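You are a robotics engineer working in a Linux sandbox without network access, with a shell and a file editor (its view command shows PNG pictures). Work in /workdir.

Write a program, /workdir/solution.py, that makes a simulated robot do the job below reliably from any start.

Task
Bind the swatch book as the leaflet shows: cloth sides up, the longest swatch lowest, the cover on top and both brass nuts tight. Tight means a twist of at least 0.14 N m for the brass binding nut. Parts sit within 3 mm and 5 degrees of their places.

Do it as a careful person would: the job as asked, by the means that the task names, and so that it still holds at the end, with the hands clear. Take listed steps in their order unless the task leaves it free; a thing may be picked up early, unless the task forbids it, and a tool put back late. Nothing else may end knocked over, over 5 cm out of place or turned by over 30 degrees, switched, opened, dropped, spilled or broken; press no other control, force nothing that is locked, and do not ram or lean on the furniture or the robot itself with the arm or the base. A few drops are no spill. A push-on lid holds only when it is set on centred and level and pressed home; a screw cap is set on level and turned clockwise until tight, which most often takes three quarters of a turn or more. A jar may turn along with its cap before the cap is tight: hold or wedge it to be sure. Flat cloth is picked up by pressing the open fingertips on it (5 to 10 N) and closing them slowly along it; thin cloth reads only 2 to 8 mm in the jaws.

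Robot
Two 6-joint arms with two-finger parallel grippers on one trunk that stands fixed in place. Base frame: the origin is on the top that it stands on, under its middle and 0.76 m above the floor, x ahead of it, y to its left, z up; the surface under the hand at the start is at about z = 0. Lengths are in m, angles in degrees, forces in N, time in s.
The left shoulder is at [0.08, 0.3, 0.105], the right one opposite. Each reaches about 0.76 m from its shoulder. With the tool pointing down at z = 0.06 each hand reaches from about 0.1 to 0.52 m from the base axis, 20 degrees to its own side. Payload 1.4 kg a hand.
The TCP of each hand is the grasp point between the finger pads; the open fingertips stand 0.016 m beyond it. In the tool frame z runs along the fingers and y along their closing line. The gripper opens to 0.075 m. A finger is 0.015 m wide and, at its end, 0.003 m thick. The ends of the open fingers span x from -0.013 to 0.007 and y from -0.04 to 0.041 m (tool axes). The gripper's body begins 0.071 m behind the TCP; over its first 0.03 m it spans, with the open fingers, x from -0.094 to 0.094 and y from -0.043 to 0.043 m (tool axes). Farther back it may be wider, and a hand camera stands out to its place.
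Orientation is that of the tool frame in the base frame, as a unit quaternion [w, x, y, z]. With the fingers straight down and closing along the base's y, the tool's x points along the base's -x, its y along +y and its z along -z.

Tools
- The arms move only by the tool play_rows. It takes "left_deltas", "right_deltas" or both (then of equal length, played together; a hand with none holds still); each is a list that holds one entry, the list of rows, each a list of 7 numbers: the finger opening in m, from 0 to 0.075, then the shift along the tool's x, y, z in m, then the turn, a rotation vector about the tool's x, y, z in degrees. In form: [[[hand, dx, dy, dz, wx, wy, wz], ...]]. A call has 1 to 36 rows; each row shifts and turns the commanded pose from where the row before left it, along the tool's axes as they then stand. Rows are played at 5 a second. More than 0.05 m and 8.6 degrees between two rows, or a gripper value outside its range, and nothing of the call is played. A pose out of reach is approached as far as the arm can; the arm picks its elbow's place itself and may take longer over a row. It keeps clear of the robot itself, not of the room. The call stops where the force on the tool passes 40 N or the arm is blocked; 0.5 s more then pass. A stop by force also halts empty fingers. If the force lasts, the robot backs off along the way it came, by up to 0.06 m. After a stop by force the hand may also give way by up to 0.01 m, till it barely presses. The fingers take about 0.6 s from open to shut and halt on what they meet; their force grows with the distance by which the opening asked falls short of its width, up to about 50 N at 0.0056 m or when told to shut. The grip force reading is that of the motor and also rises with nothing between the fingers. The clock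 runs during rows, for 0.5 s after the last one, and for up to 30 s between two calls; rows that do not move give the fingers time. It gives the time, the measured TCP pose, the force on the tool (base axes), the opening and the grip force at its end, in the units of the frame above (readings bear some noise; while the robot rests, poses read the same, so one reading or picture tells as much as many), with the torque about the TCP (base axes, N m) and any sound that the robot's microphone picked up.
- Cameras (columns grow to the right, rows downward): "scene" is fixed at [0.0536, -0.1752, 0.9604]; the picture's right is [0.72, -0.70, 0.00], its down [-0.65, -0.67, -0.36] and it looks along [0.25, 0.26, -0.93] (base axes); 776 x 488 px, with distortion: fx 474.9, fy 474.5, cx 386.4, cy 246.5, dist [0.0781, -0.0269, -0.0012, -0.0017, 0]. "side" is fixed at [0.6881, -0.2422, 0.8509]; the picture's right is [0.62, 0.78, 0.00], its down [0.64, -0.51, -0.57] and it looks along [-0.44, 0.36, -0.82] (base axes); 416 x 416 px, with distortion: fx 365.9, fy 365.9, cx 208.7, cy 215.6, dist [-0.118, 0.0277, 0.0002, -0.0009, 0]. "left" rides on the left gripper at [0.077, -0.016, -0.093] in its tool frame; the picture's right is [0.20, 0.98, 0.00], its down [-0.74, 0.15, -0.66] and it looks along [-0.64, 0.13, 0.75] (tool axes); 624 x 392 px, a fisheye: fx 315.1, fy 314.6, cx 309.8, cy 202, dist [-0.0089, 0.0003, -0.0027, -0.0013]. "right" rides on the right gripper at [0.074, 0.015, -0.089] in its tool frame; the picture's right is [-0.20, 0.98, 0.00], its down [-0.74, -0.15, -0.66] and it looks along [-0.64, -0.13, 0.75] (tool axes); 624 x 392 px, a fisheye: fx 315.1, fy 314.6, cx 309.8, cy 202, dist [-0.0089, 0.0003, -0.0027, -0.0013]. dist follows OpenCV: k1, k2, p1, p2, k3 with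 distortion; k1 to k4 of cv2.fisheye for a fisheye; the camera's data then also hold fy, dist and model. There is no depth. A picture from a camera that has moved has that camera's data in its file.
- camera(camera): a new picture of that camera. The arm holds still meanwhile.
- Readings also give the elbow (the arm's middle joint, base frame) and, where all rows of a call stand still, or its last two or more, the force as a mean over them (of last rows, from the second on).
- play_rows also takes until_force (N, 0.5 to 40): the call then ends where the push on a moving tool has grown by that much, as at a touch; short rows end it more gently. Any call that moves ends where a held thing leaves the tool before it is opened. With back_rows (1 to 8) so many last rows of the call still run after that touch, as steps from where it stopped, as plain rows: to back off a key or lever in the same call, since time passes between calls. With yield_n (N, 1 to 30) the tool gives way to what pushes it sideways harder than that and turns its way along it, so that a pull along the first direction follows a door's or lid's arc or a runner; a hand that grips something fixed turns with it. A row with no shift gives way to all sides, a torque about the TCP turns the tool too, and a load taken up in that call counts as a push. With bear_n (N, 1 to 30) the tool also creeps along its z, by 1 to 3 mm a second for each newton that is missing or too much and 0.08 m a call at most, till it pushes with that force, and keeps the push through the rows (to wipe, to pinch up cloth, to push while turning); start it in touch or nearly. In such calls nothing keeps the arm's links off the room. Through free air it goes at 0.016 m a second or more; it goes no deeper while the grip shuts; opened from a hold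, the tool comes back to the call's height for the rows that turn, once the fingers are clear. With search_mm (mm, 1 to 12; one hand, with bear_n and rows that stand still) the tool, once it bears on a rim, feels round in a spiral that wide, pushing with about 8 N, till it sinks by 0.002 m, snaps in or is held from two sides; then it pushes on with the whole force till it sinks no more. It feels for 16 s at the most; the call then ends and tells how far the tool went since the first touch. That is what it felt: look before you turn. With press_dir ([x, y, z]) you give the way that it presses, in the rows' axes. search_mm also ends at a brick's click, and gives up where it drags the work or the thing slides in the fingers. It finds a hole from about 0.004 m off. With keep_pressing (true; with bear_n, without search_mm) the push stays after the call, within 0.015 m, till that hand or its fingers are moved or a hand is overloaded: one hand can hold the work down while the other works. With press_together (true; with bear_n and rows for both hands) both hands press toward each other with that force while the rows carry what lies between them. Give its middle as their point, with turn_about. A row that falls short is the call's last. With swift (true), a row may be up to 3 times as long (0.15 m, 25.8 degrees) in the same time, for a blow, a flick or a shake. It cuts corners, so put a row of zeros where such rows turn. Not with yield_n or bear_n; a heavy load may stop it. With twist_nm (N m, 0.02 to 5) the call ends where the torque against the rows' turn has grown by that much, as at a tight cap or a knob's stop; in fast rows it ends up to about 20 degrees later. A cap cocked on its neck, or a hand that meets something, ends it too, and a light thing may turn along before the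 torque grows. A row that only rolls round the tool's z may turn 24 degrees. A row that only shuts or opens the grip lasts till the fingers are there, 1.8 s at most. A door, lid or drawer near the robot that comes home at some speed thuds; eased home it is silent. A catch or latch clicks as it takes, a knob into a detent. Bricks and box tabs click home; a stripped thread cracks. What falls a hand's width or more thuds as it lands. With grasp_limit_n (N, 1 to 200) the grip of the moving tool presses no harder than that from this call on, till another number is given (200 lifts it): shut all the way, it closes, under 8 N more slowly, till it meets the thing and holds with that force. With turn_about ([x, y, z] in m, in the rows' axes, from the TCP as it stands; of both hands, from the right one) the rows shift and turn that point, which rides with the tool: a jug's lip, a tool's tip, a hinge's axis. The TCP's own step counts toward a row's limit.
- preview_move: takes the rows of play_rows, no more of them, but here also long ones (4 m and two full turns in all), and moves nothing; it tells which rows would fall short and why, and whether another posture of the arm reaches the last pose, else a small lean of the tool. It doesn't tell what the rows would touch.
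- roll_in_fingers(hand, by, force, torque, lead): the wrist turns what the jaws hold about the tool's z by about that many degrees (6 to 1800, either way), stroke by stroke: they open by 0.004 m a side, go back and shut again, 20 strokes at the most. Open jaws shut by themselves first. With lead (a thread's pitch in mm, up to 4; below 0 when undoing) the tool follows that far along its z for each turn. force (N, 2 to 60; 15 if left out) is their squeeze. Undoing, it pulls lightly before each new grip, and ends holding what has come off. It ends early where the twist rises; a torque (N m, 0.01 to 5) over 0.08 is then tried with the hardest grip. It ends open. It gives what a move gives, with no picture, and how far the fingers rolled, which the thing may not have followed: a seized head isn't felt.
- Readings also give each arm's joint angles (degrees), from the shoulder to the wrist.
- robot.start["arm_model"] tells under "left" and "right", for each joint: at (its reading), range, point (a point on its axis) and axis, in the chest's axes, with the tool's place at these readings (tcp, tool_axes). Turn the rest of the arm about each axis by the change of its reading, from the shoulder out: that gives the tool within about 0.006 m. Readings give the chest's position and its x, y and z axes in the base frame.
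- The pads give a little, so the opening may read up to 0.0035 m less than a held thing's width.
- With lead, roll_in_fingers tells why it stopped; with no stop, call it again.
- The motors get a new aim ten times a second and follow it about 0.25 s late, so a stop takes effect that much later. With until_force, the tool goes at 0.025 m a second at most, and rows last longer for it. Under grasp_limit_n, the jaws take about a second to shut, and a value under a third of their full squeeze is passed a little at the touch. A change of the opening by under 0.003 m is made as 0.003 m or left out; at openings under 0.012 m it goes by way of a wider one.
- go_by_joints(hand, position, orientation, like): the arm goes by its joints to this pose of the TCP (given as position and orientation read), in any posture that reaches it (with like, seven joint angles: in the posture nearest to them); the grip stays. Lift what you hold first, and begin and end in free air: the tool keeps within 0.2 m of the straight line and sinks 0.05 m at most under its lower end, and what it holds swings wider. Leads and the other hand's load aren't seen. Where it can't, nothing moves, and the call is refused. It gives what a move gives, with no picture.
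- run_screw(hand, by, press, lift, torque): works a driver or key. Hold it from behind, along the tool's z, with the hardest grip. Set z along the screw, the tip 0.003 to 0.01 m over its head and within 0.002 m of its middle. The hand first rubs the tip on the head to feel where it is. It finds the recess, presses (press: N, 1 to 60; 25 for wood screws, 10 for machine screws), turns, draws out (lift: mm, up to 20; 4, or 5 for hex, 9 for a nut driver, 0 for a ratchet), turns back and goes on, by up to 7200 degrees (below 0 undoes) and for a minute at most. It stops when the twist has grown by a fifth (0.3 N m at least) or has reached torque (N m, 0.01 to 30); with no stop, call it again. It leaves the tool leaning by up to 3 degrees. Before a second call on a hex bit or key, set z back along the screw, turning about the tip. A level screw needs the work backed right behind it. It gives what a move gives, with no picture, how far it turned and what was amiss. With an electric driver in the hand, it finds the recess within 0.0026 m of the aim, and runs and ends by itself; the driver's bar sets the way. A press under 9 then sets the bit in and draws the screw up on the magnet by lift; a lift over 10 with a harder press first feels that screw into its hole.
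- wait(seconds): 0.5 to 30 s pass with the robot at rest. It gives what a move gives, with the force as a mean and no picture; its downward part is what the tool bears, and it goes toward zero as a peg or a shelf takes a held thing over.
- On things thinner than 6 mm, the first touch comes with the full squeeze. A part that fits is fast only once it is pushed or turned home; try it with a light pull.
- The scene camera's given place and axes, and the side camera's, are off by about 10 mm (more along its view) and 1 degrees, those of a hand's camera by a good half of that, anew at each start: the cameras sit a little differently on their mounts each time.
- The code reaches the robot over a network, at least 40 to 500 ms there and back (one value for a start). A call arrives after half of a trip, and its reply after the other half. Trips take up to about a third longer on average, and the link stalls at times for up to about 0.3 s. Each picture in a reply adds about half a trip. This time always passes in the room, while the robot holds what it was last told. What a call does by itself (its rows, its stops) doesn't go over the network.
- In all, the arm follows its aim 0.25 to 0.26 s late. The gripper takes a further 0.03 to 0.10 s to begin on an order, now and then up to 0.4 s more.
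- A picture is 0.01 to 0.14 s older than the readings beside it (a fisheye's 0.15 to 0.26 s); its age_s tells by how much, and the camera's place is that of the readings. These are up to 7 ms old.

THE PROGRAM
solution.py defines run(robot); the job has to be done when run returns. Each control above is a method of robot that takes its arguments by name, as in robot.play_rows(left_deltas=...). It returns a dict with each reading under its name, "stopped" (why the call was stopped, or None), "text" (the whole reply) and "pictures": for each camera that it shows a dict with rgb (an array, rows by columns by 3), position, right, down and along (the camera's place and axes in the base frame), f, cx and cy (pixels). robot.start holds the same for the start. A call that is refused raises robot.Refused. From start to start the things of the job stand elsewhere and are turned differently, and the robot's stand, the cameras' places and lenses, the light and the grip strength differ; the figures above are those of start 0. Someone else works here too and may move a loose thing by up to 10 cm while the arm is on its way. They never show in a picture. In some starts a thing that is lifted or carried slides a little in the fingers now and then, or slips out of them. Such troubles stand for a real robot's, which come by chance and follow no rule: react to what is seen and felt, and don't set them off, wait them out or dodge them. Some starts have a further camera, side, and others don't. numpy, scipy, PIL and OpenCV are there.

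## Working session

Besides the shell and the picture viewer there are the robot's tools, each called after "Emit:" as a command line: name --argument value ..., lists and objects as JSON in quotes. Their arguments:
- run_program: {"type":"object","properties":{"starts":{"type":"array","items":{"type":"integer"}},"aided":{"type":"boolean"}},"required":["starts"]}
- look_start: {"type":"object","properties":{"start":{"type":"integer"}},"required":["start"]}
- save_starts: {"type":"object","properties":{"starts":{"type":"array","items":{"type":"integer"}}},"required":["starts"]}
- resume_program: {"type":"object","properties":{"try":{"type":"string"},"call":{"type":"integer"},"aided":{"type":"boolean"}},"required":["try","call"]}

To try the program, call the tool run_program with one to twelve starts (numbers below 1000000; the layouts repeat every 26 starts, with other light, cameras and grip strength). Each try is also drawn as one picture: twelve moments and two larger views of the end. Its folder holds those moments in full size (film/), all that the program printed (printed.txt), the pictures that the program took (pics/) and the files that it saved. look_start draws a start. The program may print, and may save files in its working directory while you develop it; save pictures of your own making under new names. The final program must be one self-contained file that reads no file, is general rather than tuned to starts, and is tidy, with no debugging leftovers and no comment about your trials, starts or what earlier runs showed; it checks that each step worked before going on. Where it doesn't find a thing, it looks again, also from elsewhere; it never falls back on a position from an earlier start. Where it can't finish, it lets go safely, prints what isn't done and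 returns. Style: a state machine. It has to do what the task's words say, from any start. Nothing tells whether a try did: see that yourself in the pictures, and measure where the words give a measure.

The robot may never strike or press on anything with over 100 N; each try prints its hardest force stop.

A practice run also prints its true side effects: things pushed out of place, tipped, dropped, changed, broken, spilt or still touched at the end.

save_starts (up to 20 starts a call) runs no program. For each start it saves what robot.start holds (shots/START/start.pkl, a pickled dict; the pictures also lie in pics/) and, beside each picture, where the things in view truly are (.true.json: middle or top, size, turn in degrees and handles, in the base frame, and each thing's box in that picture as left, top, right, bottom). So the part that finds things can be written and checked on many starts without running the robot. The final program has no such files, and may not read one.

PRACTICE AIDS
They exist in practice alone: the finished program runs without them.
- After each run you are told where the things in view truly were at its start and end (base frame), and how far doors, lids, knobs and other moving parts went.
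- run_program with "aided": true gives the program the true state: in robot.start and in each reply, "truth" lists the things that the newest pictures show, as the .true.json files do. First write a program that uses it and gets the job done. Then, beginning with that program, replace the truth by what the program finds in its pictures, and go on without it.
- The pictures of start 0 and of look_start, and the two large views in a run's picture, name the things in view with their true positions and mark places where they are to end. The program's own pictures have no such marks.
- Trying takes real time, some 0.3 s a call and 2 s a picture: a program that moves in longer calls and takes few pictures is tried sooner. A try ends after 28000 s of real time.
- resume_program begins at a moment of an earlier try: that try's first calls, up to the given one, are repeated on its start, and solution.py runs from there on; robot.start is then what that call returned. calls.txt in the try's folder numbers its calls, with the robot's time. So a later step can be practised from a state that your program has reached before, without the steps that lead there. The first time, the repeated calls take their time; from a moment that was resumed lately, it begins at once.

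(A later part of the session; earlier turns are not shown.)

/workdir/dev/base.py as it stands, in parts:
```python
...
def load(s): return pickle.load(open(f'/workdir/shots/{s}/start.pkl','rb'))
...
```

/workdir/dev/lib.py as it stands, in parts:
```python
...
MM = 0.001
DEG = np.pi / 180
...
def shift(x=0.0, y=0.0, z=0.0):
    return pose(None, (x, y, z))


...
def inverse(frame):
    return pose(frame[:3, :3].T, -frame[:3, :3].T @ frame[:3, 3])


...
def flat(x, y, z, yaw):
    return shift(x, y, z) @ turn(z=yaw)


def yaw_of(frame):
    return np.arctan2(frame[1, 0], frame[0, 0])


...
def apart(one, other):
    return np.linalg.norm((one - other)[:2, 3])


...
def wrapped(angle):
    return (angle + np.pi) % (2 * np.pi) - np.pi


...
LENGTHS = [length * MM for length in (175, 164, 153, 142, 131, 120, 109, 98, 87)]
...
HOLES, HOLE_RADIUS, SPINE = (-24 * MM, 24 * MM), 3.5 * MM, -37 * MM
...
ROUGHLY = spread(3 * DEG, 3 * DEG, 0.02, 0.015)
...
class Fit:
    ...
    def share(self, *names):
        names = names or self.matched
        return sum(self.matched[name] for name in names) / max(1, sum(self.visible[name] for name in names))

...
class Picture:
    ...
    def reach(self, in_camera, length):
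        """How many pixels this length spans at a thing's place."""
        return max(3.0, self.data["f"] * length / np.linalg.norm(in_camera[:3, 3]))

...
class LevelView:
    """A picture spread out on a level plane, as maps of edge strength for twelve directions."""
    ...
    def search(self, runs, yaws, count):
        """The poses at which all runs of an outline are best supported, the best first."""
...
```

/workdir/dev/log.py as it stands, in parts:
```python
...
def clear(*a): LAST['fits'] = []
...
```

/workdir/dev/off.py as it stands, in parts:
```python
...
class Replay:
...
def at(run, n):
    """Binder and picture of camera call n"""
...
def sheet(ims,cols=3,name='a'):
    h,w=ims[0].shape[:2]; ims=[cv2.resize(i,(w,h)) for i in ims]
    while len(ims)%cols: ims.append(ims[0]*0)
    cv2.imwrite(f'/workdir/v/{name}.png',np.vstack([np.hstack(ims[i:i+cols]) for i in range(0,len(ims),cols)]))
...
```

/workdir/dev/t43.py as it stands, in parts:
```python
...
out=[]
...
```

```bash
cd /workdir && cat src/c_find.py; cat dev/off.py
```

```text
# --------------------------------------------------------------------------------------------
# Finding things anywhere on the bench
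# --------------------------------------------------------------------------------------------

class LevelView:
    """A picture spread out on a level plane, as maps of edge strength for twelve directions."""
    CELL, DIRECTIONS, MARGIN, UNSEEN = 2 * MM, 12, 90, 0.15

    def __init__(self, picture, height):
        self.height = height
        xs, ys = (np.arange(low, high, self.CELL / 2) for low, high in BENCH)
        grid = np.stack(np.broadcast_arrays(xs[:, None], ys[None, :], height), -1)
        pixels = picture.project(carry(inverse(picture.eye), grid))
        lab = cv2.pyrDown(picture.sample(picture.lab, pixels))
        clear = picture.sample(picture.clear, pixels, cv2.INTER_NEAREST)[::2, ::2]
        clear = cv2.erode(np.ascontiguousarray(clear), np.ones((5, 5), np.uint8))
        left, top, self.columns, self.rows = cv2.boundingRect(clear)
        self.corner = np.array([xs[2 * top], ys[2 * left]])
        window = np.s_[top:top + self.rows, left:left + self.columns]
        by_x, by_y = (slope[window] for slope in np.gradient(lab, axis=(0, 1)))
        angles = np.arange(self.DIRECTIONS) * np.pi / self.DIRECTIONS
        slopes = [np.linalg.norm(by_y * np.cos(angle) - by_x * np.sin(angle), axis=2) for angle in angles]
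        self.maps = []
        for index, across in enumerate(slopes):
            edge = np.maximum(across - slopes[index - self.DIRECTIONS // 2], 0)
            edge = np.where(clear[window] > 0, edge / (edge + 2.5), self.UNSEEN)
            self.maps.append(np.pad(edge.astype(np.float32), self.MARGIN, constant_values=self.UNSEEN))

    def support(self, run, yaw):
        """For each cell, the mean edge strength along a run that is laid there with this yaw."""
        axes = turn(z=yaw)[:2, :2].T
        cells = (run[:, :2] @ axes / self.CELL).round().astype(int) + self.MARGIN
        directions = ((np.arctan2(run[:, 4], run[:, 3]) + yaw) * self.DIRECTIONS / np.pi).round().astype(int)
        total = np.zeros((self.rows, self.columns), np.float32)
        for (row, column), direction in zip(cells, directions % self.DIRECTIONS):
            total += self.maps[direction][row:row + self.rows, column:column + self.columns]
        return total / len(run)

    def search(self, runs, yaws, count):
        """The poses at which all runs of an outline are best supported, the best first."""
        if not self.rows:
            return []
        best, best_yaw = np.zeros((2, self.rows, self.columns), np.float32)
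        for yaw in yaws:
            score = np.prod([self.support(run, yaw) for run in runs], axis=0)
            best_yaw[score > best] = yaw
            best = np.maximum(best, score)
        best **= 1 / len(runs)
        peaks = np.argwhere((best >= cv2.dilate(best, np.ones((9, 9), np.uint8))) & (best > 1.8 * self.UNSEEN))
        peaks = sorted(map(tuple, peaks), key=lambda peak: -best[peak])[:count]
        return [flat(*(self.corner + self.CELL * np.array(peak)), self.height, float(best_yaw[peak])) for peak in peaks]


class Face:
    """The top face of a thing, straightened out of a picture. Its coordinates are millimetres."""

    def __init__(self, picture, in_camera, x_range=(-45, 165), y_range=(-26, 27)):
        self.x, self.y = np.meshgrid(np.arange(*x_range), np.arange(*y_range))
        pixels = picture.project(carry(in_camera, np.stack([self.x, self.y, 0 * self.x], -1) * MM))
        self.lab = cv2.GaussianBlur(picture.sample(picture.lab, pixels), (0, 0), 0.8)
        self.usable = picture.sample(picture.clear, pixels, cv2.INTER_NEAREST) > 0

    def difference(self, region):
        """How far each sample's colour is from the colour of this region."""
        return np.linalg.norm(self.lab - np.median(self.lab[region], axis=0), axis=2)

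    def unevenness(self, region):
        """How far this region's colours stray from one colour, or else from a smooth shading."""
        x, y, colours = self.x[region], self.y[region], self.lab[region]
        terms = np.c_[np.ones(len(x)), x, y, x * x, x * y, y * y]
        shading = terms @ np.linalg.lstsq(terms, colours, rcond=None)[0]
        return min(np.percentile(np.linalg.norm(colours - smooth, axis=1), 80)
                   for smooth in (np.median(colours, axis=0), shading))

    def has_hole(self, x):
        distance = np.hypot(self.x - x / MM, self.y) * MM
        ring = (distance > HOLE_RADIUS + 2.5 * MM) & (distance < HOLE_RADIUS + 5.5 * MM)
        difference = self.difference(ring)
        return difference[distance < 0.7 * HOLE_RADIUS].max() > 1.75 * np.percentile(difference[ring], 75) + 1

    def cloth_end(self, low, high):
        """Where the cloth's colour stops in two lanes beside the middle line; NaN if that is hidden."""
        lanes = (np.abs(self.y[:, 0]) >= low) & (np.abs(self.y[:, 0]) < high)
        usable = self.usable[lanes]
        colours = (self.lab[lanes] * usable[..., None]).sum(0) / (usable.sum(0)[:, None] + 1e-6)
        for index in np.flatnonzero(self.x[0, 4:-9] > 40):
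            if usable[:, index + 8].mean() < 0.3:
                break
            change = colours[index + 8] - colours[index]
            shading = colours[index] - colours[index - 8]
            if min(np.linalg.norm(change), np.linalg.norm(change - shading)) > 9:
                steps = np.linalg.norm(np.diff(colours[index + 3:index + 13], axis=0), axis=1)
                return (self.x[0, index + 3 + steps.argmax()] + 0.5) * MM
        return np.nan

    def length(self):
        """A plate's length, from where its cloth ends or its label begins."""
        return np.fmin(self.cloth_end(19, 24), self.cloth_end(0, 13) + LABEL) - SPINE


@dataclass(eq=False)
class Spot:
    """A sight of a loose part. A nut's length is 0, that of a plate with a hidden end NaN."""
    length: float
    frame: np.ndarray
    distance: float

    def mismatch(self, part):
        if np.isnan(self.length):
            return 10 * MM if part.length else np.inf
        error = abs(self.length - part.length)
        return error if error < (5.5 * MM if self.distance < NEAR else 14 * MM) else np.inf

    def footprint(self):
        if self.length == 0:
            return carry(self.frame, Nut.footprint)
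        return carry(self.frame, patch((SPINE, SPINE + np.fmin(self.length, LENGTHS[0])), WIDTH / 2))


def find_jig(picture):
    """The best fit of the jig, with the book's back in it, or None."""
    def outline(eye):
        return jig_outline(eye) | posts_outline(0, (0, 1), eye)

    from_above = jig_outline(np.array([JIG_MIDDLE, 0, 1]))
    runs = [run[::2] for name in ("inner", "outer") for run in np.split(from_above[name], (32, 72))]
    middle, fits = shift(JIG_MIDDLE, 0, BACK_TOP), []
    for height in (-0.012, 0.009, 0.03):
        for frame, yaw in product(LevelView(picture, height).search(runs, np.arange(0, 180, 3) * DEG, 2), (0, np.pi)):
            guess = inverse(picture.eye) @ frame @ flat(JIG_MIDDLE, 0, 0, yaw) @ inverse(middle)
            fits.append(picture.fit(outline, guess, ROUGHLY, picture.reach(guess, 3 * MM)))
    steps = np.diag([4 * DEG, 3 * DEG, 2 * DEG, 6 * MM, 3 * MM, 6 * MM])
    jolts = [middle @ twist(step) @ inverse(middle) for step in (*steps, *-steps)]
    fits = [picture.polished(fit, outline, jolts) for fit in sorted(fits, key=attrgetter("score"))[-3:]]
    fits = [fit for fit in fits if min(fit.share("inner"), fit.share("outer")) > 0.65 and fit.count() > 150
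            and max(fit.count("post 0"), fit.count("post 1")) > 24]
    return max(fits, key=attrgetter("score"), default=None)


def find_plates(picture, height):
    hole_end = partial(plate_outline, LENGTHS[-1], with_end=False)
    runs = [run[::2] for run in hole_end(None).values()]
    for frame in LevelView(picture, height).search(runs, np.arange(0, 360, 3) * DEG, 14):
        guess = inverse(picture.eye) @ frame
        fit = picture.fit(hole_end, guess, ROUGHLY, picture.reach(guess, 3 * MM))
        face = Face(picture, fit.in_camera)
        cloth = (np.abs(face.x) < 33) & (face.y > -12) & (face.y < 23)
        shares = fit.share("near"), fit.share("far"), fit.share("spine")
        if min(shares) > 0.3 and np.mean(shares) > 0.62 and face.unevenness(cloth) < 14:
            length = face.length()
            holes_needed = 1 if abs(length - LENGTHS[-1]) < 3 * MM else 2
            if sum(face.has_hole(x) for x in HOLES) >= holes_needed:
                if length > LENGTHS[-1] and np.linalg.norm(guess[:3, 3]) < NEAR:
                    sides = partial(plate_outline, length, with_end=False)
                    fit = picture.fit(sides, fit.in_camera, ROUGHLY, 3)
                    length = Face(picture, fit.in_camera).length()
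                yield Spot(length, picture.eye @ fit.in_camera, np.linalg.norm(fit.in_camera[:3, 3]))


def find_nuts(picture, height):
    rim, bore = arc((0, 0, 0), NUT_RADIUS, 24), arc((0, 0, 0), NUT_BORE, 8)
    for frame in LevelView(picture, height).search([*np.split(rim, 3), bore], [0], 8):
        guess = inverse(picture.eye) @ frame
        fit = picture.fit(nut_outline, guess, ROUGHLY, picture.reach(guess, 2 * MM))
        face = Face(picture, fit.in_camera, (-17, 18), (-17, 18))
        radius = np.hypot(face.x, face.y)
        top, around = (radius > 4.5) & (radius < 9), (radius > 13) & (radius < 16)
        lightness = face.lab[..., 0]
        if (fit.share("rim") > 0.84 and fit.share("bore") > 0.45
                and lightness[radius < 2].min() < np.percentile(lightness[top], 25) - 4
                and np.percentile(face.difference(top)[around], 30) > 22):
            yield Spot(0.0, picture.eye @ fit.in_camera, np.linalg.norm(fit.in_camera[:3, 3]))


"""offline access to a run: exec the library + dev logging, load checkpoints, replay replies"""
import os, sys, glob, json, pickle
os.environ['REPLAY']='1'
exec(compile(''.join(open(f).read() for f in sorted(glob.glob('/workdir/src/*.py'))+['/workdir/dev/dbg.py','/workdir/dev/log.py']),'lib_all','exec'))
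def folder(run): return glob.glob(f'/workdir/runs/{run}*')[0] if not os.path.isdir(f'/workdir/runs/{run}') else f'/workdir/runs/{run}'
def cp(run, n):
    have=sorted(int(os.path.basename(f)[:-4]) for f in glob.glob(folder(run)+'/cp/*.pkl')); n=max(k for k in have if k<=n)
    name,B=pickle.load(open(folder(run)+f'/cp/{n}.pkl','rb')); return name,B,n
def pic(run, file, B, opening=.075):
    d=json.load(open(folder(run)+f'/pics/{file}.json')); d['rgb']=cv2.imread(folder(run)+f'/pics/{file}.png')[...,::-1].copy()
    side=file.split('_')[1]
    if side not in B.arms: return Picture(d)
    a=B.arms[side]; read=camera_pose(d)@inverse(a.nominal_mount); a.joints=a.solve(read,a.posture(read)[0],a.chain)[0]; a.opening=opening; B.arm=a
    return a.picture_from(d)
class Replay:
    class Refused(Exception): pass
    def __init__(s, run, n=0):
        s.dir=folder(run); f=open(s.dir+'/replies.pkl','rb'); s.R=[]
        try:
            while True: s.R.append(pickle.load(f))
        except EOFError: pass
        s.start=s.R.pop(0)[3]; files=[f for f in sorted(glob.glob(s.dir+'/pics/*.png')) if not os.path.basename(f).startswith('000')]
        cams=[r for r in s.R if r[1]=='camera']; s.files={r[0]:f for r,f in zip(cams,files)}; s.seek(n)
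    def seek(s,n): s.i=sum(r[0]<=n for r in s.R)
    def __getattr__(s, name):
        def call(**k):
            if s.i>=len(s.R): raise SystemExit('replay ended')
            n,what,args,r=s.R[s.i]
            if name=='camera':
                while what!='camera':
                    for a in s.B.arms.values(): a.take(r)
                    s.i+=1; n,what,args,r=s.R[s.i]
                s.i+=1; c=args['camera']
                if c!=k['camera']: raise SystemExit(f'replay diverged at {n}')
                return {**r,'pictures':{c:{**r['pictures'][c],'rgb':cv2.imread(s.files[n])[...,::-1].copy()}}}
            if what=='camera': return [x for x in s.R[:s.i] if x[1]!='camera'][-1][3]
            s.i+=1; return r
        return call
def resume(run, n=None):
    if n is None: R=Replay(run); B=Binder(Proxy(R)); R.B=B; return B.prepare,B
    name,B,n=cp(run,n); R=Replay(run,n); R.B=B; B.robot=Proxy(R,n)
    for a in B.arms.values(): a.robot=B.robot
    return getattr(B,name),B
def steps(state, count):
    for _ in range(count):
        state=state()
        if not state: break
    return state
def at(run, n):
    """Binder and picture of camera call n"""
    R=Replay(run); n=min(x[0] for x in R.R if x[0]>=n and x[1]=='camera'); name,B,k=cp(run,n-1); B.robot=Proxy(R,n)
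    for a in B.arms.values():
        a.robot=B.robot; last=[x for x in R.R if x[0]<n and x[1]!='camera']
        if last: a.take(last[-1][3])
    _,_,args,r=[x for x in R.R if x[0]==n][0]; c=args['camera']; d={**r['pictures'][c],'rgb':cv2.imread(R.files[n])[...,::-1].copy()}; B.robot.truth=r.get('truth',[])
    if c not in B.arms: return B,Picture(d)
    B.arm=B.arms[c]; return B,B.arm.picture_from(d)
def view(p,*items,name='a',k=2):
    overlay('/tmp/ov',p,*items,k=k); cv2.imwrite(f'/workdir/v/{name}.png',cv2.imread('/tmp/ov.jpg'))
def bank(*patterns, states=None):
    for f in sorted(f for p in patterns for f in glob.glob(f'/workdir/dev/bank/{p}.pkl')):
        for e in pickle.load(open(f,'rb')):
            if states is None or e['state'] in states: yield e
def opened(e):
    a=pickle.loads(e['arm']); return a,a.picture_from({**e['data'],'rgb':cv2.imread(e['file'])[...,::-1].copy()})
_cp0=cp
def cp(run,n):
    name,B,n=_cp0(run,n)
    for a in B.arms.values():
        if not hasattr(a,'datum'):
            a.caution=0.0; a.adopt(Arm.PRIOR)
            if a.sightings or a.mount_fits: a.calibrate(); a.calibrate()
    return name,B,n
def crop(p,X,*items,k=5,r=70):
    overlay('/tmp/ov',p,*items,k=k); im=cv2.imread('/tmp/ov.jpg'); u=(p.project(X)*k).astype(int); r*=k
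    im=cv2.copyMakeBorder(im,r,r,r,r,cv2.BORDER_CONSTANT); return im[max(0,u[1]):u[1]+2*r,max(0,u[0]):u[0]+2*r]
def sheet(ims,cols=3,name='a'):
    h,w=ims[0].shape[:2]; ims=[cv2.resize(i,(w,h)) for i in ims]
    while len(ims)%cols: ims.append(ims[0]*0)
    cv2.imwrite(f'/workdir/v/{name}.png',np.vstack([np.hstack(ims[i:i+cols]) for i in range(0,len(ims),cols)]))
_cp1=cp
def cp(run,n):
    name,B,n=_cp1(run,n)
    for p in B.todo+B.done:
        if p.name=='the cover': p.outline=cover_outline
    return name,B,n
def pictured(R,B,n):
    last=[x for x in R.R if x[0]<n and x[1] not in('camera','preview_move')][-1][3]
    for a in B.arms.values(): a.take(last)
    _,_,args,r=[x for x in R.R if x[0]==n][0]; c=args['camera']; B.robot.truth=r.get('truth',[]); B.arm=B.arms[c]
    return B.arm.picture_from({**r['pictures'][c],'rgb':cv2.imread(R.files[n])[...,::-1].copy()})
def states(run):
    import re
    return [(int(m[1]),m[2],int(m[3])) for m in re.finditer(r'(?m)^ *[\d.]+ #(\d+) (\w+) \[(\d+)\]',open(folder(run)+'/log.txt').read())]
_cp2=cp
def cp(run,n):
    name,B,n=_cp2(run,n)
    if not hasattr(B,'posts_sight'):
        a=B.arm; B.posts_sight=None if a.first_jig is None else (a,a.joints,inverse(a.eye_at(a.joints))@a.jig@B.back)
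    return name,B,n
```

```bash
cd /workdir && cat > /tmp/v1.py <<'EOF'
exec(open('/workdir/dev/off.py').read())
ims=[]
for n in (62,87):
    B,p=at('027_start151',n)
    R=Replay('027_start151'); k=min(x for x in R.files if x>=n)
    ims.append(cv2.resize(cv2.imread(R.files[k]),None,fx=1.5,fy=1.5))
sheet(ims,2)
EOF
python3 /tmp/v1.py
```

```text
(no output)
```

View /workdir/v/a.png

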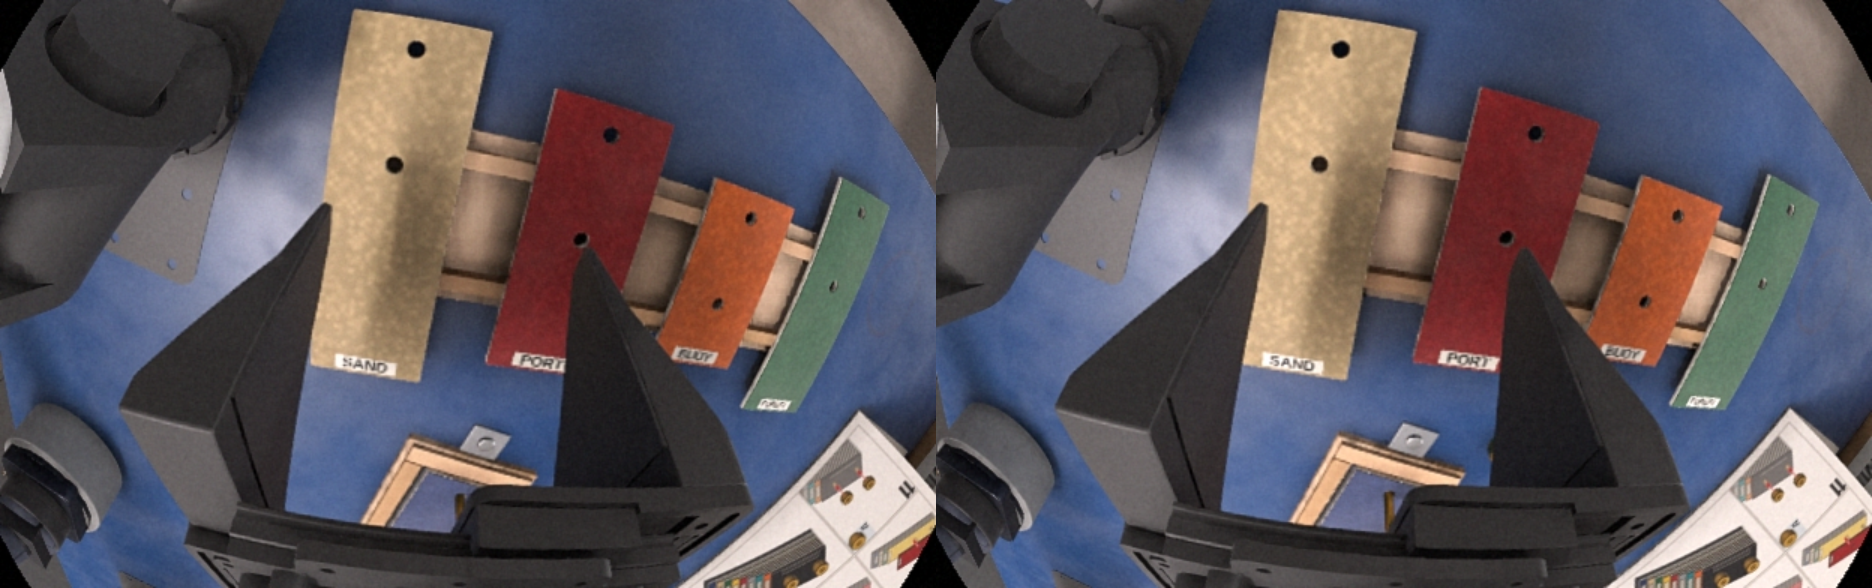

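```bash
cd /workdir && for s in 150 143 139 154 136 142 145; do echo "== $s"; grep -B3 -A3 "SETBACK" runs/027_start$s/log.txt | grep -v "settled" | cut -c1-200 | grep -v "^--" | grep -v " recover \| choose "; done | head -120; cat dev/t44.py
```

```text
== 150
    book (275.4 113.6 0.0 yaw -89.2 tilt 0.0 0.0) back [0.0 0.0 0.0 | 0.0 0.0 0.0] | post 0:0/0 post 1:0/0 BACK(280 60 yaw -90)
    held  [-1.0 0.1 0.9 | -0.1 -0.3 0.2] at [-29.9 -39.9 65.7 | -0.1 -0.4 0.1] spine:18/18 near:21/23 far:39/39 hole 0:10/20 hole 1:15/20 end:0/0 op 54.3 TRUE(239 92 79 yaw -90 tilt 0)
    book (275.4 113.6 0.0 yaw -89.2 tilt 0.0 0.0) back [0.0 0.0 0.0 | 0.0 0.0 0.0] | post 0:0/0 post 1:0/0 BACK(280 60 yaw -90)
  SETBACK its posts are not to be seen
 115.8 #44 set_down [0] right
    held  [-1.0 0.1 0.9 | -0.1 -0.2 0.2] at [-29.7 -39.8 76.9 | -0.0 -0.3 0.1] spine:17/18 near:19/23 far:39/39 hole 0:11/20 hole 1:17/20 end:0/0 op 54.3 TRUE(239 91 91 yaw -90 tilt 0)
    measure (173.9 115.5 2.2 yaw -88.5 tilt 0.0 0.0) spine:17/18 near:43/50 far:22/50 hole 0:17/20 hole 1:15/20 end:14/14 TRUE(172 120 2 yaw -90 tilt 0)
    plan left (172.6 166.0 4.2 yaw -88.5 tilt 0.0 0.0) S 0  over 0
 141.6 #59 grasp [0] left
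  SETBACK it is no longer under the hand
    seen 88@(420,33,18,-108)
    plan right (163.7 109.3 4.0 yaw 166.3 tilt 0.0 0.0) R 8  over 0
 217.5 #116 approach [1] left
    seen nan@(103,100,7,168)
  SETBACK it is not where it was seen
    seen 
    plan left (377.4 327.1 15.4 yaw -93.7 tilt -0.5 0.4) S 0  over 0
 547.9 #305 approach [7] right
    seen 
  SETBACK it is not where it was seen
    seen 
    plan left (420.4 33.4 17.0 yaw -107.9 tilt 0.0 0.0) S 8  over 0
 563.8 #312 approach [7] left
    seen 85@(419,29,17,-108)
  SETBACK it is not where it was seen
    seen 
    plan right (531.8 -80.8 14.0 yaw 0.0 tilt 0.0 0.0) S 30 via stopover over 0
 800.3 #434 approach [10] left
    seen 
  SETBACK it is not where it was seen
    seen 
    plan right (534.2 -83.6 14.0 yaw 45.0 tilt 0.0 0.0) S 30 via stopover over 0
 832.6 #446 approach [10] left
    seen 
  SETBACK it is not where it was seen
    seen 0@(518,-83,10,-0)
== 143
    plan left (157.2 145.9 4.0 yaw -165.2 tilt 0.0 0.0) S 0  over 0
 309.5 #173 approach [5] right
    seen 
  SETBACK it is not where it was seen
    seen 
== 139
    plan left (269.9 -7.1 17.0 yaw 91.0 tilt 0.0 0.0) R 0 via stopover over 0
 635.6 #362 approach [8] left
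    seen 
  SETBACK it is not where it was seen
    seen 
== 154
    plan left (331.7 392.5 14.6 yaw -77.6 tilt 0.1 0.1) S 0  over 0
 393.9 #245 approach [7] left
    seen 86@(408,211,12,-110)
  SETBACK it is not where it was seen
    seen 
    plan left (407.7 210.7 17.0 yaw -109.5 tilt 0.0 0.0) S 0  over 0
 400.6 #251 approach [7] left
    seen 86@(407,211,14,-109)
  SETBACK it is not where it was seen
    seen 87@(406,218,39,70)
== 136
    plan right (287.5 -8.2 17.0 yaw -179.5 tilt 0.0 0.0) R 8  over 0
 438.5 #234 approach [8] left
    seen 
  SETBACK it is not where it was seen
    seen 
== 142
    plan right (185.4 -226.8 17.0 yaw -71.1 tilt 0.0 0.0) S -8 via stopover over 0
 245.9 #135 approach [3] left
    seen 126@(184,-226,20,-72) 108@(269,-215,22,-72)
  SETBACK it is not where it was seen
    seen 
    plan left (424.7 -8.7 12.3 yaw -73.1 tilt 0.8 1.4) S 8  over 0
 616.5 #341 grasp [8] left
    measure (425.0 -14.8 10.3 yaw -73.1 tilt 0.5 1.1) spine:17/18 near:25/25 far:22/25 hole 0:7/20 hole 1:6/20 end:14/14 TRUE(422 -15 15 yaw -73 tilt 0)
  SETBACK the fingers did not close on it
  SETBACK the left arm was stopped: it fell short
    seen 
== 145
    book (282.7 172.9 0.0 yaw -90.4 tilt 0.0 0.0) back [0.0 0.0 0.0 | 0.0 0.0 0.0] | post 0:0/0 post 1:0/0 BACK(280 110 yaw -90)
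    held  [0.8 0.0 1.3 | -0.2 0.1 0.1] at [14.5 -41.2 70.7 | 0.4 0.2 0.5] spine:12/18 near:29/30 far:40/40 hole 0:14/20 hole 1:16/20 end:0/0 op 54.3 TRUE(239 99 83 yaw -89 tilt 1)
    book (282.6 172.8 0.0 yaw -90.4 tilt 0.0 0.0) back [0.0 0.0 0.0 | 0.0 0.0 0.0] | post 0:0/0 post 1:0/0 BACK(280 110 yaw -90)
  SETBACK its posts are not to be seen
 119.0 #47 set_down [0] right
    held  [0.8 0.0 1.2 | -0.5 0.1 0.1] at [15.1 -42.0 75.4 | -0.0 -0.1 0.6] spine:16/18 near:30/30 far:40/40 hole 0:14/20 hole 1:16/20 end:0/0 op 54.3 TRUE(239 98 88 yaw -89 tilt 1)
exec(open('/workdir/dev/off.py').read())
from multiprocessing import Pool
cv2.setNumThreads(1)
bank=pickle.load(open('/tmp/platebank.pkl','rb'))
def opened(e):
    p=Picture({**e['data'],'rgb':cv2.imread(e['file'])[...,::-1].copy()},e['eye']); p.clear=np.unpackbits(e['clear']).reshape(p.clear.shape); return p
def truths(e):
    for x in e['truth']:
        if x['name'].endswith('canvas swatch') or x['name']=='swatch book cover':
            L=x['size'][0]; yield L, flat(*x['centre'],np.radians(x['yaw']))@shift(-(SPINE+L/2),0,2*MM)
def one(e):
    p=opened(e); T=list(truths(e)); res=[]
    target=LENGTHS[e['k']] if e['state']=='approach' and e['k']<9 else None
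    h=max(.012,e['plan'][2,3]-.004) if e['state']=='approach' else .012
    for s in find_plates(p,h):
        L,F=min(T,key=lambda t:apart(t[1],s.frame),default=(0,np.eye(4)))
        res.append((L if apart(F,s.frame)<.035 else 0,s.length,s.distance,F[2,3]))
    return e['run'],e['n'],e['state'],target,res
if __name__=='__main__':
    sel=[e for e in bank if e['k']<9]
    with Pool(2) as P: res=P.map(one,sel,4)
    pickle.dump(res,open('/tmp/plateres.pkl','wb'))
    for name,f in (('near',lambda d:d<NEAR),('far',lambda d:d>=NEAR)):
        E=np.array([(l-L)*1e3 for r in res for L,l,d,z in r[4] if L and f(d) and z<.019 and np.isfinite(l)]); print(name,len(E),'median',np.median(E).round(1),'abs pct',np.percentile(abs(E),[50,90,95,99,100]).round(1),'>5.5:',(abs(E)>5.5).sum())
    E=[]
    for run,n,st,t,r in res:
        if t:
            m=[(l-L)*1e3 for L,l,d,z in r if abs(L-t)<.002]
            if not m or not abs(m[0])<3.5: print(run,n,round(t*1e3),np.round(m,1))
            E+=m[:1]
    print('target',len(E),np.nanpercentile(np.abs(E),[50,90,95,99,100]).round(1))
```

```bash
cd /workdir && cat > /tmp/v1.py <<'EOF'
exec(open('/workdir/dev/off.py').read())
ims=[]
for run,n in (('150',117),('150',306),('154',246),('150',435),('150',447),('143',174),('142',136),('142',342),('150',60)):
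    R=Replay('027_start'+run); k=min(x for x in R.files if x>=n)
    im=cv2.imread(R.files[k]); cv2.putText(im,f'{run} #{k}',(5,20),0,.7,(0,255,0),2); ims.append(im)
    r=[x for x in R.R if x[0]==k][0][3]
    print(run,k,[(x['name'][:8],np.round(np.array(x['centre'])*1e3).astype(int).tolist()) for x in r.get('truth',[]) if ('swatch' in x['name'] and 'rest' not in x['name'] and abs(x['centre'][0]-.28)>.004 or 'binding' in x['name'])][:5])
sheet(ims,3)
EOF
python3 /tmp/v1.py
```

```text
150 119 [('beige ca', [65, 110, 2]), ('green ca', [461, 307, 15]), ('yellow c', [196, -183, 15]), ('red canv', [292, 324, 15]), ('grey can', [451, -201, 15])]
150 308 [('orange c', [377, 315, 15]), ('swatch b', [414, 24, 15]), ('brass bi', [200, -19, 7]), ('brass bi', [524, -84, 7])]
154 247 [('orange c', [333, 379, 15]), ('swatch b', [407, 207, 15]), ('brass bi', [439, -56, 7]), ('brass bi', [342, 7, 7])]
150 437 [('brass bi', [280, 136, 54]), ('brass bi', [524, -84, 7]), ('swatch b', [664, 34, 133])]
150 449 [('brass bi', [280, 136, 54]), ('brass bi', [524, -84, 7]), ('swatch b', [664, 34, 133])]
143 178 [('grey can', [135, 129, 2]), ('teal can', [307, -199, 15]), ('orange c', [378, 311, 15]), ('swatch b', [417, 20, 15]), ('brass bi', [274, -102, 7])]
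142 138 [('yellow c', [195, -257, 15]), ('red canv', [254, 292, 15]), ('grey can', [438, -178, 15]), ('teal can', [276, -231, 15]), ('orange c', [339, 300, 15])]
142 343 [('swatch b', [422, -15, 15]), ('brass bi', [419, 177, 7]), ('brass bi', [169, 9, 7]), ('swatch b', [636, 49, 133])]
150 61 [('blue can', [172, 120, 2]), ('beige ca', [208, 333, 15]), ('green ca', [461, 307, 15]), ('yellow c', [196, -183, 15]), ('red canv', [292, 324, 15])]
```

View /workdir/v/a.png

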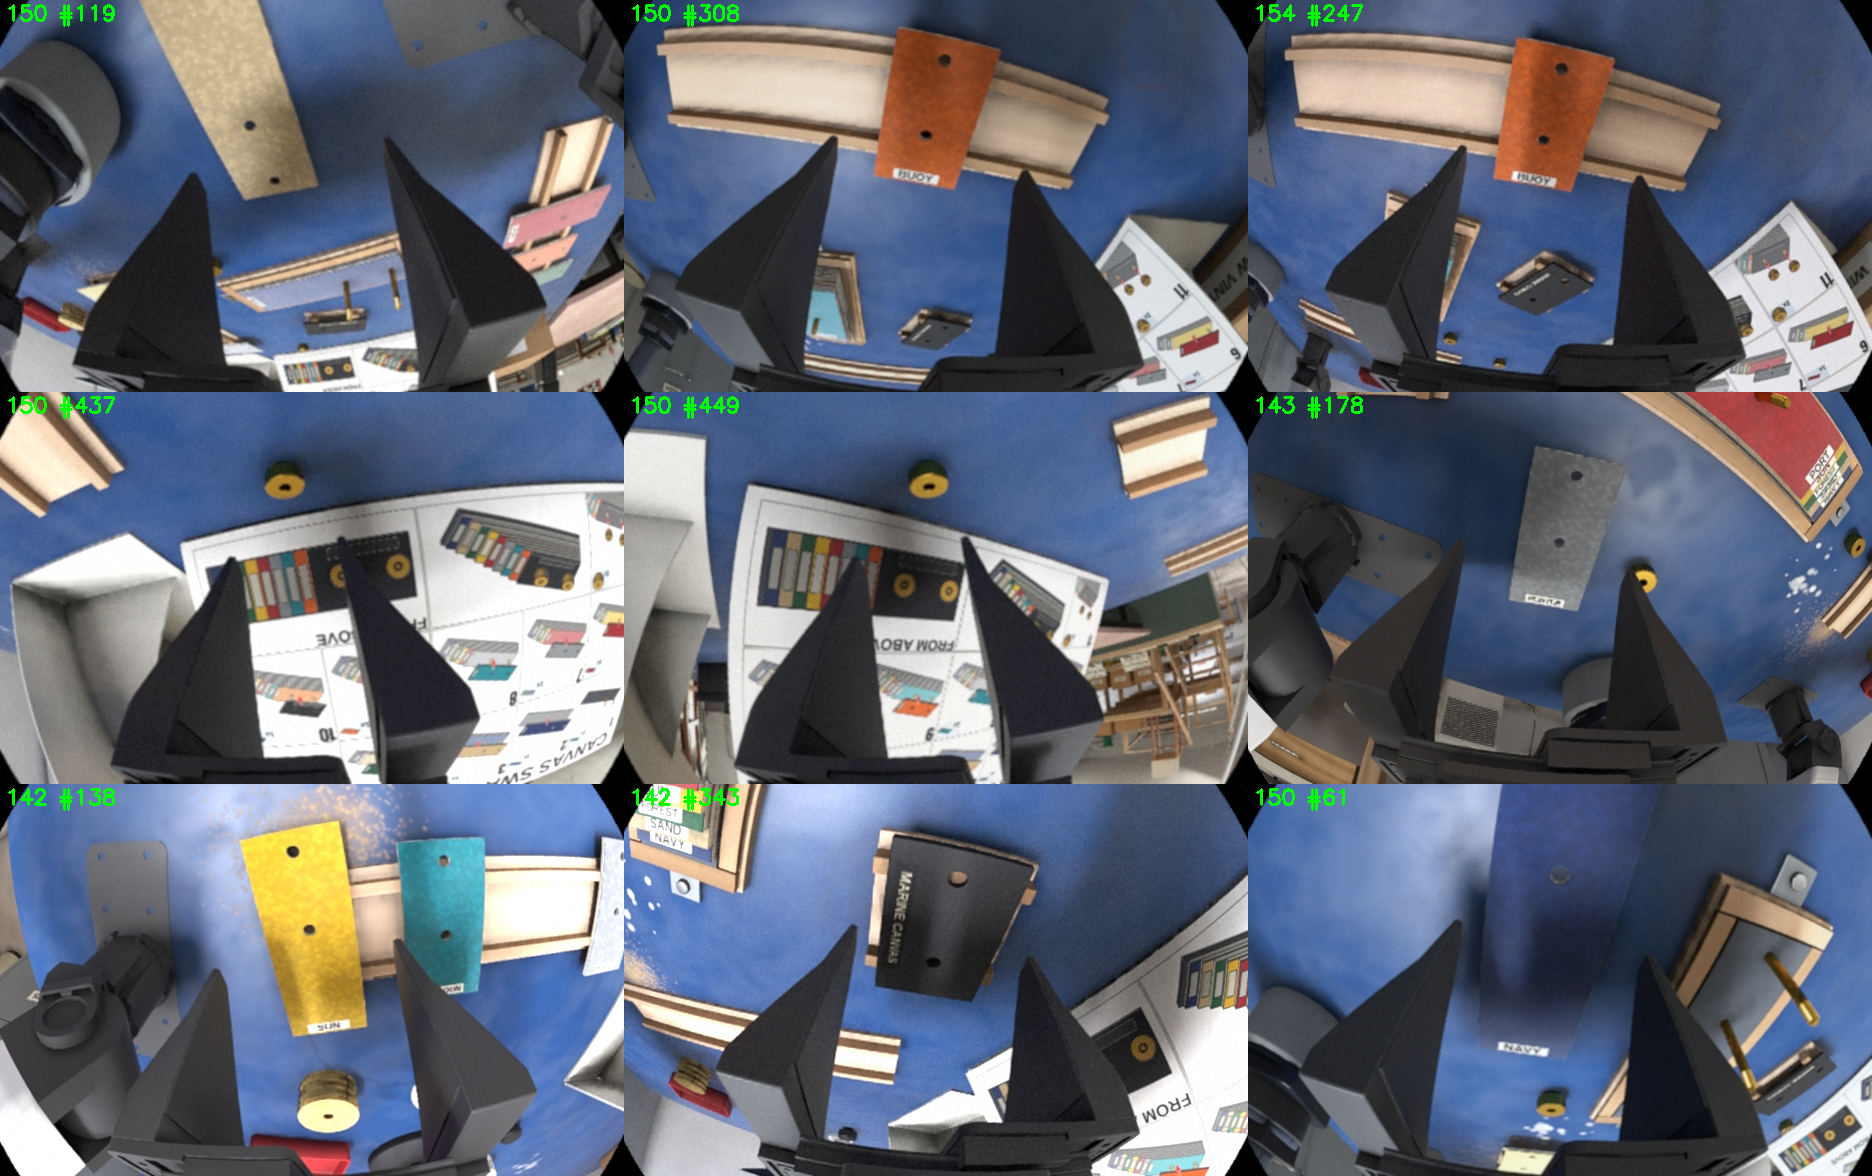

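```bash
cd /workdir && grep -l "platebank" dev/*.py; cat dev/t43.py 2>/dev/null | head -40; cat src/b_picture.py
```

```text
dev/t43.py
dev/t44.py
"""bank of approach/survey pictures with truth"""
exec(open('/workdir/dev/off.py').read())
out=[]
for d in sorted(glob.glob('runs/019_*')+glob.glob('runs/020_*')):
    run=os.path.basename(d); R=Replay(run); S=states(run)
    for (n0,name,k),(n1,_,_) in zip(S,S[1:]):
        if name not in ('approach','survey'): continue
        try: _,B,_=cp(run,n0)
        except Exception as e: continue
        B.robot=Proxy(R,n0)
        for x in R.R:
            if n0<x[0]<=n1 and x[1]=='camera' and x[2]['camera'] in B.arms:
                p=pictured(R,B,x[0])
                out.append(dict(run=run,n=x[0],state=name,k=k,file=R.files[x[0]],data={**p.data,'rgb':None},eye=p.eye,clear=np.packbits(p.clear),truth=B.robot.truth,plan=None if B.plan is None else B.plan.frame))
pickle.dump(out,open('/tmp/platebank.pkl','wb')); print(len(out), sum(e['state']=='approach' for e in out)); print(out[0]['truth'][0])
# --------------------------------------------------------------------------------------------
# Pictures, and fitting outlines to their edges
# --------------------------------------------------------------------------------------------

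def camera_pose(data):
    axes = np.array([data["right"], data["down"], data["along"]]).T
    return pose(Rotation.from_matrix(axes).as_matrix(), data["position"])


@dataclass
class Fit:
    """An outline laid on a picture."""
    in_camera: np.ndarray
    information: np.ndarray
    matched: dict
    visible: dict
    score: float

    def share(self, *names):
        names = names or self.matched
        return sum(self.matched[name] for name in names) / max(1, sum(self.visible[name] for name in names))

    def count(self, *names):
        return sum(self.matched[name] for name in names or self.matched)

    def drawn_to(self, expected, doubt, size_doubt):
        """The pose, moved along the line of sight toward an expected one: size tells distance only roughly."""
        sight = np.r_[0, 0, 0, self.in_camera[:3, 3] @ self.in_camera[:3, :3]]
        pull = np.linalg.solve(doubt, sight)
        share = pull @ untwist(inverse(expected) @ self.in_camera) / (pull @ sight + size_doubt ** -2)
        return self.in_camera @ twist(-share * sight)


class Picture:
    def __init__(self, data, eye=None):
        self.data = data
        self.eye = camera_pose(data) if eye is None else eye
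        colour = cv2.cvtColor(data["rgb"].astype(np.float32) / 255, cv2.COLOR_RGB2Lab)
        self.lab = cv2.GaussianBlur(colour, (0, 0), 0.6)
        self.lens = np.zeros(colour.shape[:2], np.uint8)
        self.lens[2:-2, 2:-2] = 1
        if data.get("model") == "fisheye":
            rows, columns = np.indices(self.lens.shape)
            self.lens[np.hypot(columns - data["cx"], rows - data["cy"]) > 0.98 * data["f"]] = 0
        self.clear = self.lens.copy()

    def project(self, points):
        """Pixels of points that are given in the camera's frame."""
        x, y, z = np.moveaxis(points, -1, 0)
        k = np.r_[self.data.get("dist", ()), np.zeros(5)]
        if self.data.get("model") == "fisheye":
            radius = np.hypot(x, y) + 1e-12
            angle = np.minimum(np.arctan2(radius, z), 1.5)
            scale = angle * np.polyval([k[3], k[2], k[1], k[0], 1], angle ** 2) / radius
            u, v = x * scale, y * scale
        else:
            x, y = (np.clip(value / np.maximum(z, 1e-6), -1.2, 1.2) for value in (x, y))
            square = x * x + y * y
            scale = np.polyval([k[4], k[1], k[0], 1], square)
            u = x * scale + 2 * k[2] * x * y + k[3] * (square + 2 * x * x)
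            v = y * scale + k[2] * (square + 2 * y * y) + 2 * k[3] * x * y
        return np.stack([self.data["f"] * u + self.data["cx"],
                         self.data.get("fy", self.data["f"]) * v + self.data["cy"]], -1)

    def reach(self, in_camera, length):
        """How many pixels this length spans at a thing's place."""
        return max(3.0, self.data["f"] * length / np.linalg.norm(in_camera[:3, 3]))

    @staticmethod
    def sample(image, pixels, method=cv2.INTER_LINEAR):
        grid = np.asarray(pixels, np.float32)
        values = cv2.remap(image, grid.reshape(len(grid), -1, 2), None, method)
        return values.reshape(grid.shape[:-1] + image.shape[2:])

    def without(self, *bodies, mask=None):
        """The mask of usable pixels, less these convex bodies (points in the camera's frame)."""
        mask = (self.clear if mask is None else mask).copy()
        for body in bodies:
            hull = cv2.convexHull(self.project(body).round().astype(np.int32))
            cv2.fillConvexPoly(mask, hull, 0)
            cv2.polylines(mask, [hull], True, 0, 5)
        return mask

    def directions(self, points, tangents):
        pixels = self.project(points)
        along = self.project(points + 1e-4 * tangents) - pixels
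        along /= np.linalg.norm(along, axis=-1, keepdims=True) + 1e-12
        return pixels, along, np.stack([-along[..., 1], along[..., 0]], -1)

    def nearest_edges(self, points, tangents, reach, mask):
        """For each outline point, the best colour edge within `reach` pixels across the outline."""
        pixels, along, across = self.directions(points, tangents)
        steps = np.arange(-reach - 1, reach + 1.01, 0.5)
        grid = pixels[:, None] + steps[None, :, None] * across[:, None]
        profile = sum(self.sample(self.lab, grid + side * along[:, None], cv2.INTER_CUBIC) for side in (-1, 0, 1)) / 3
        slope = np.linalg.norm(profile[:, 2:] - profile[:, :-2], axis=2)
        steps, before, here, after = steps[2:-2], slope[:, :-2], slope[:, 1:-1], slope[:, 2:]
        usable = self.sample(mask, grid[:, 2:-2], cv2.INTER_NEAREST) > 0
        peaks = usable & (here >= before) & (here >= after) & (here > 1.5)
        score = peaks * np.sqrt(here) * np.exp(-0.5 * (steps / (0.8 * reach)) ** 2)
        best = (np.arange(len(points)), score.argmax(1))
        bend = before[best] - 2 * here[best] + after[best] - 1e-6
        offset = steps[best[1]] + 0.25 * (before[best] - after[best]) / bend
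        visible = usable[:, len(steps) // 2]
        return pixels + offset[:, None] * across, across, visible & (score[best] > 0), visible, here[best]

    def fit(self, outline, guess, doubt, reach=6, mask=None, start=None):
        """Refine a thing's pose in the camera's frame; `doubt` is the guess's covariance."""
        mask = self.clear if mask is None else mask
        prior = np.linalg.inv(doubt)
        found = guess if start is None else start
        for width in [wide for wide in (14, 10, 8, 6, 5, 4, 3, 3) if wide <= reach] + [2, 2, 2]:
            runs = outline(inverse(found)[:3, 3])
            points, tangents = np.hsplit(np.vstack(list(runs.values())), 2)
            edges, across, met, visible, strength = self.nearest_edges(
                carry(found, points), tangents @ found[:3, :3].T, width, mask)
            trust = met * strength ** 2 / (strength ** 2 + 9) / (0.5 * width) ** 2
            for _ in range(3):
                seen = carry(found, points)
                pixels = self.project(seen)
                error = np.sum((pixels - edges) * across, 1)
                pull = np.stack([np.sum((self.project(seen + 1e-6 * axis) - pixels) * across, 1) / 1e-6
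                                 for axis in found[:3, :3].T], 1)
                jacobian = np.hstack([np.cross(points, pull), pull])
                weight = trust / (1 + (error / (0.25 * width)) ** 2)
                information = jacobian.T @ (jacobian * weight[:, None])
                gradient = jacobian.T @ (weight * error) + prior @ untwist(inverse(guess) @ found)
                found = found @ twist(-np.linalg.solve(information + prior, gradient))
        names = np.repeat(list(runs), [len(run) for run in runs.values()])
        close = met & (np.abs(error) < 0.8)
        return Fit(found, information, {name: int(close[names == name].sum()) for name in runs},
                   {name: int(visible[names == name].sum()) for name in runs},
                   np.sum(close * strength / (strength + 8)))

    def best_fit(self, outline, guess, doubt, reach, starts, mask=None):
        return max((self.fit(outline, guess, doubt, reach, mask, start) for start in starts), key=attrgetter("score"))

    def polished(self, fit, outline, jolts):
        """The fit, jolted out of each lock on neighbouring edges for as long as that improves it."""
        while True:
            reach = self.reach(fit.in_camera, 3 * MM)
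            better = self.best_fit(outline, fit.in_camera, ROUGHLY, reach, [fit.in_camera @ jolt for jolt in jolts])
            if better.score < fit.score + 1:
                return fit
            fit = better

    def best_shift(self, outline, guess, axes, extent, step, mask=None):
        """The guess, moved over a grid along two of its axes to where edges support it best."""
        mask = self.clear if mask is None else mask
        points, tangents = np.hsplit(np.vstack(list(outline(inverse(guess)[:3, 3]).values())), 2)
        steps = np.arange(-extent, extent + step / 2, step)
        offsets = np.stack(np.meshgrid(steps, steps), -1).reshape(-1, 2) @ np.asarray(axes)
        pixels, _, across = self.directions(carry(guess, points + offsets[:, None]), tangents @ guess[:3, :3].T)
        soft = cv2.GaussianBlur(self.lab, (0, 0), 1.0)
        one_side, other_side = (self.sample(soft, pixels + side * across) for side in (1.5, -1.5))
        contrast = np.linalg.norm(one_side - other_side, axis=2)
        support = np.where(self.sample(mask, pixels, cv2.INTER_NEAREST) > 0, contrast / (contrast + 8), 0.2)
        return guess @ shift(*offsets[support.sum(1).argmax()])
```

```bash
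cd /workdir && sed -e "s/glob.glob('runs\/019_\*')+glob.glob('runs\/020_\*')/glob.glob('runs\/019_*')+glob.glob('runs\/020_*')+glob.glob('runs\/023_*')+glob.glob('runs\/027_*')/" dev/t43.py > dev/t50.py && python3 dev/t50.py | head -1; cat > dev/t51.py <<'EOF'
"""diagnose the target plate in approach pictures"""
exec(open('/workdir/dev/off.py').read())
from multiprocessing import Pool
cv2.setNumThreads(1)
bank=pickle.load(open('/tmp/platebank.pkl','rb'))
def opened(e):
    p=Picture({**e['data'],'rgb':cv2.imread(e['file'])[...,::-1].copy()},e['eye']); p.clear=np.unpackbits(e['clear']).reshape(p.clear.shape); return p
def truths(e):
    for x in e['truth']:
        if x['name'].endswith('canvas swatch') or x['name']=='swatch book cover':
            L=x['size'][0]; yield L, flat(*x['centre'],np.radians(x['yaw']))@shift(-(SPINE+L/2),0,2*MM)
def one(e):
    """all candidates of the search with their features"""
    p=opened(e); T=list(truths(e)); out=[]
    h=max(.012,e['plan'][2,3]-.004) if e['state']=='approach' else .012
    hole_end = partial(plate_outline, LENGTHS[-1], with_end=False)
    runs = [run[::2] for run in hole_end(None).values()]
    for frame in LevelView(p, h).search(runs, np.arange(0, 360, 3) * DEG, 14):
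        guess = inverse(p.eye) @ frame
        fit = p.fit(hole_end, guess, ROUGHLY, p.reach(guess, 3 * MM))
        shares = fit.share("near"), fit.share("far"), fit.share("spine")
        if min(shares)>.2 and np.mean(shares)>.5:
            W=p.eye@fit.in_camera
            L,Fr=min(T,key=lambda t:apart(t[1],W),default=(0,np.eye(4)))
            good=apart(Fr,W)<.012+.04*np.linalg.norm(guess[:3,3]) and abs(wrapped(yaw_of(Fr)-yaw_of(W)))<.2
            out.append(dict(L=L if good else 0,z=Fr[2,3],fit=fit,guess=guess,W=W,inbook=good and abs(Fr[0,3]-.28)<.004 and abs(yaw_of(Fr)+np.pi/2)<.04 and (Fr[2,3]>.018 or L>.17)))
    return out
if __name__=='__main__':
    sel=[i for i,e in enumerate(bank) if e['k']<9]
    with Pool(2) as P: res=P.map(one,[bank[i] for i in sel],4)
    pickle.dump(dict(zip(sel,res)),open('/tmp/platecand.pkl','wb')); print(len(sel),sum(map(len,res)))
EOF
time python3 dev/t51.py
```

```text
1050 612
848 7714
real	2m37.957s
user	4m58.426s
sys	0m9.175s
```

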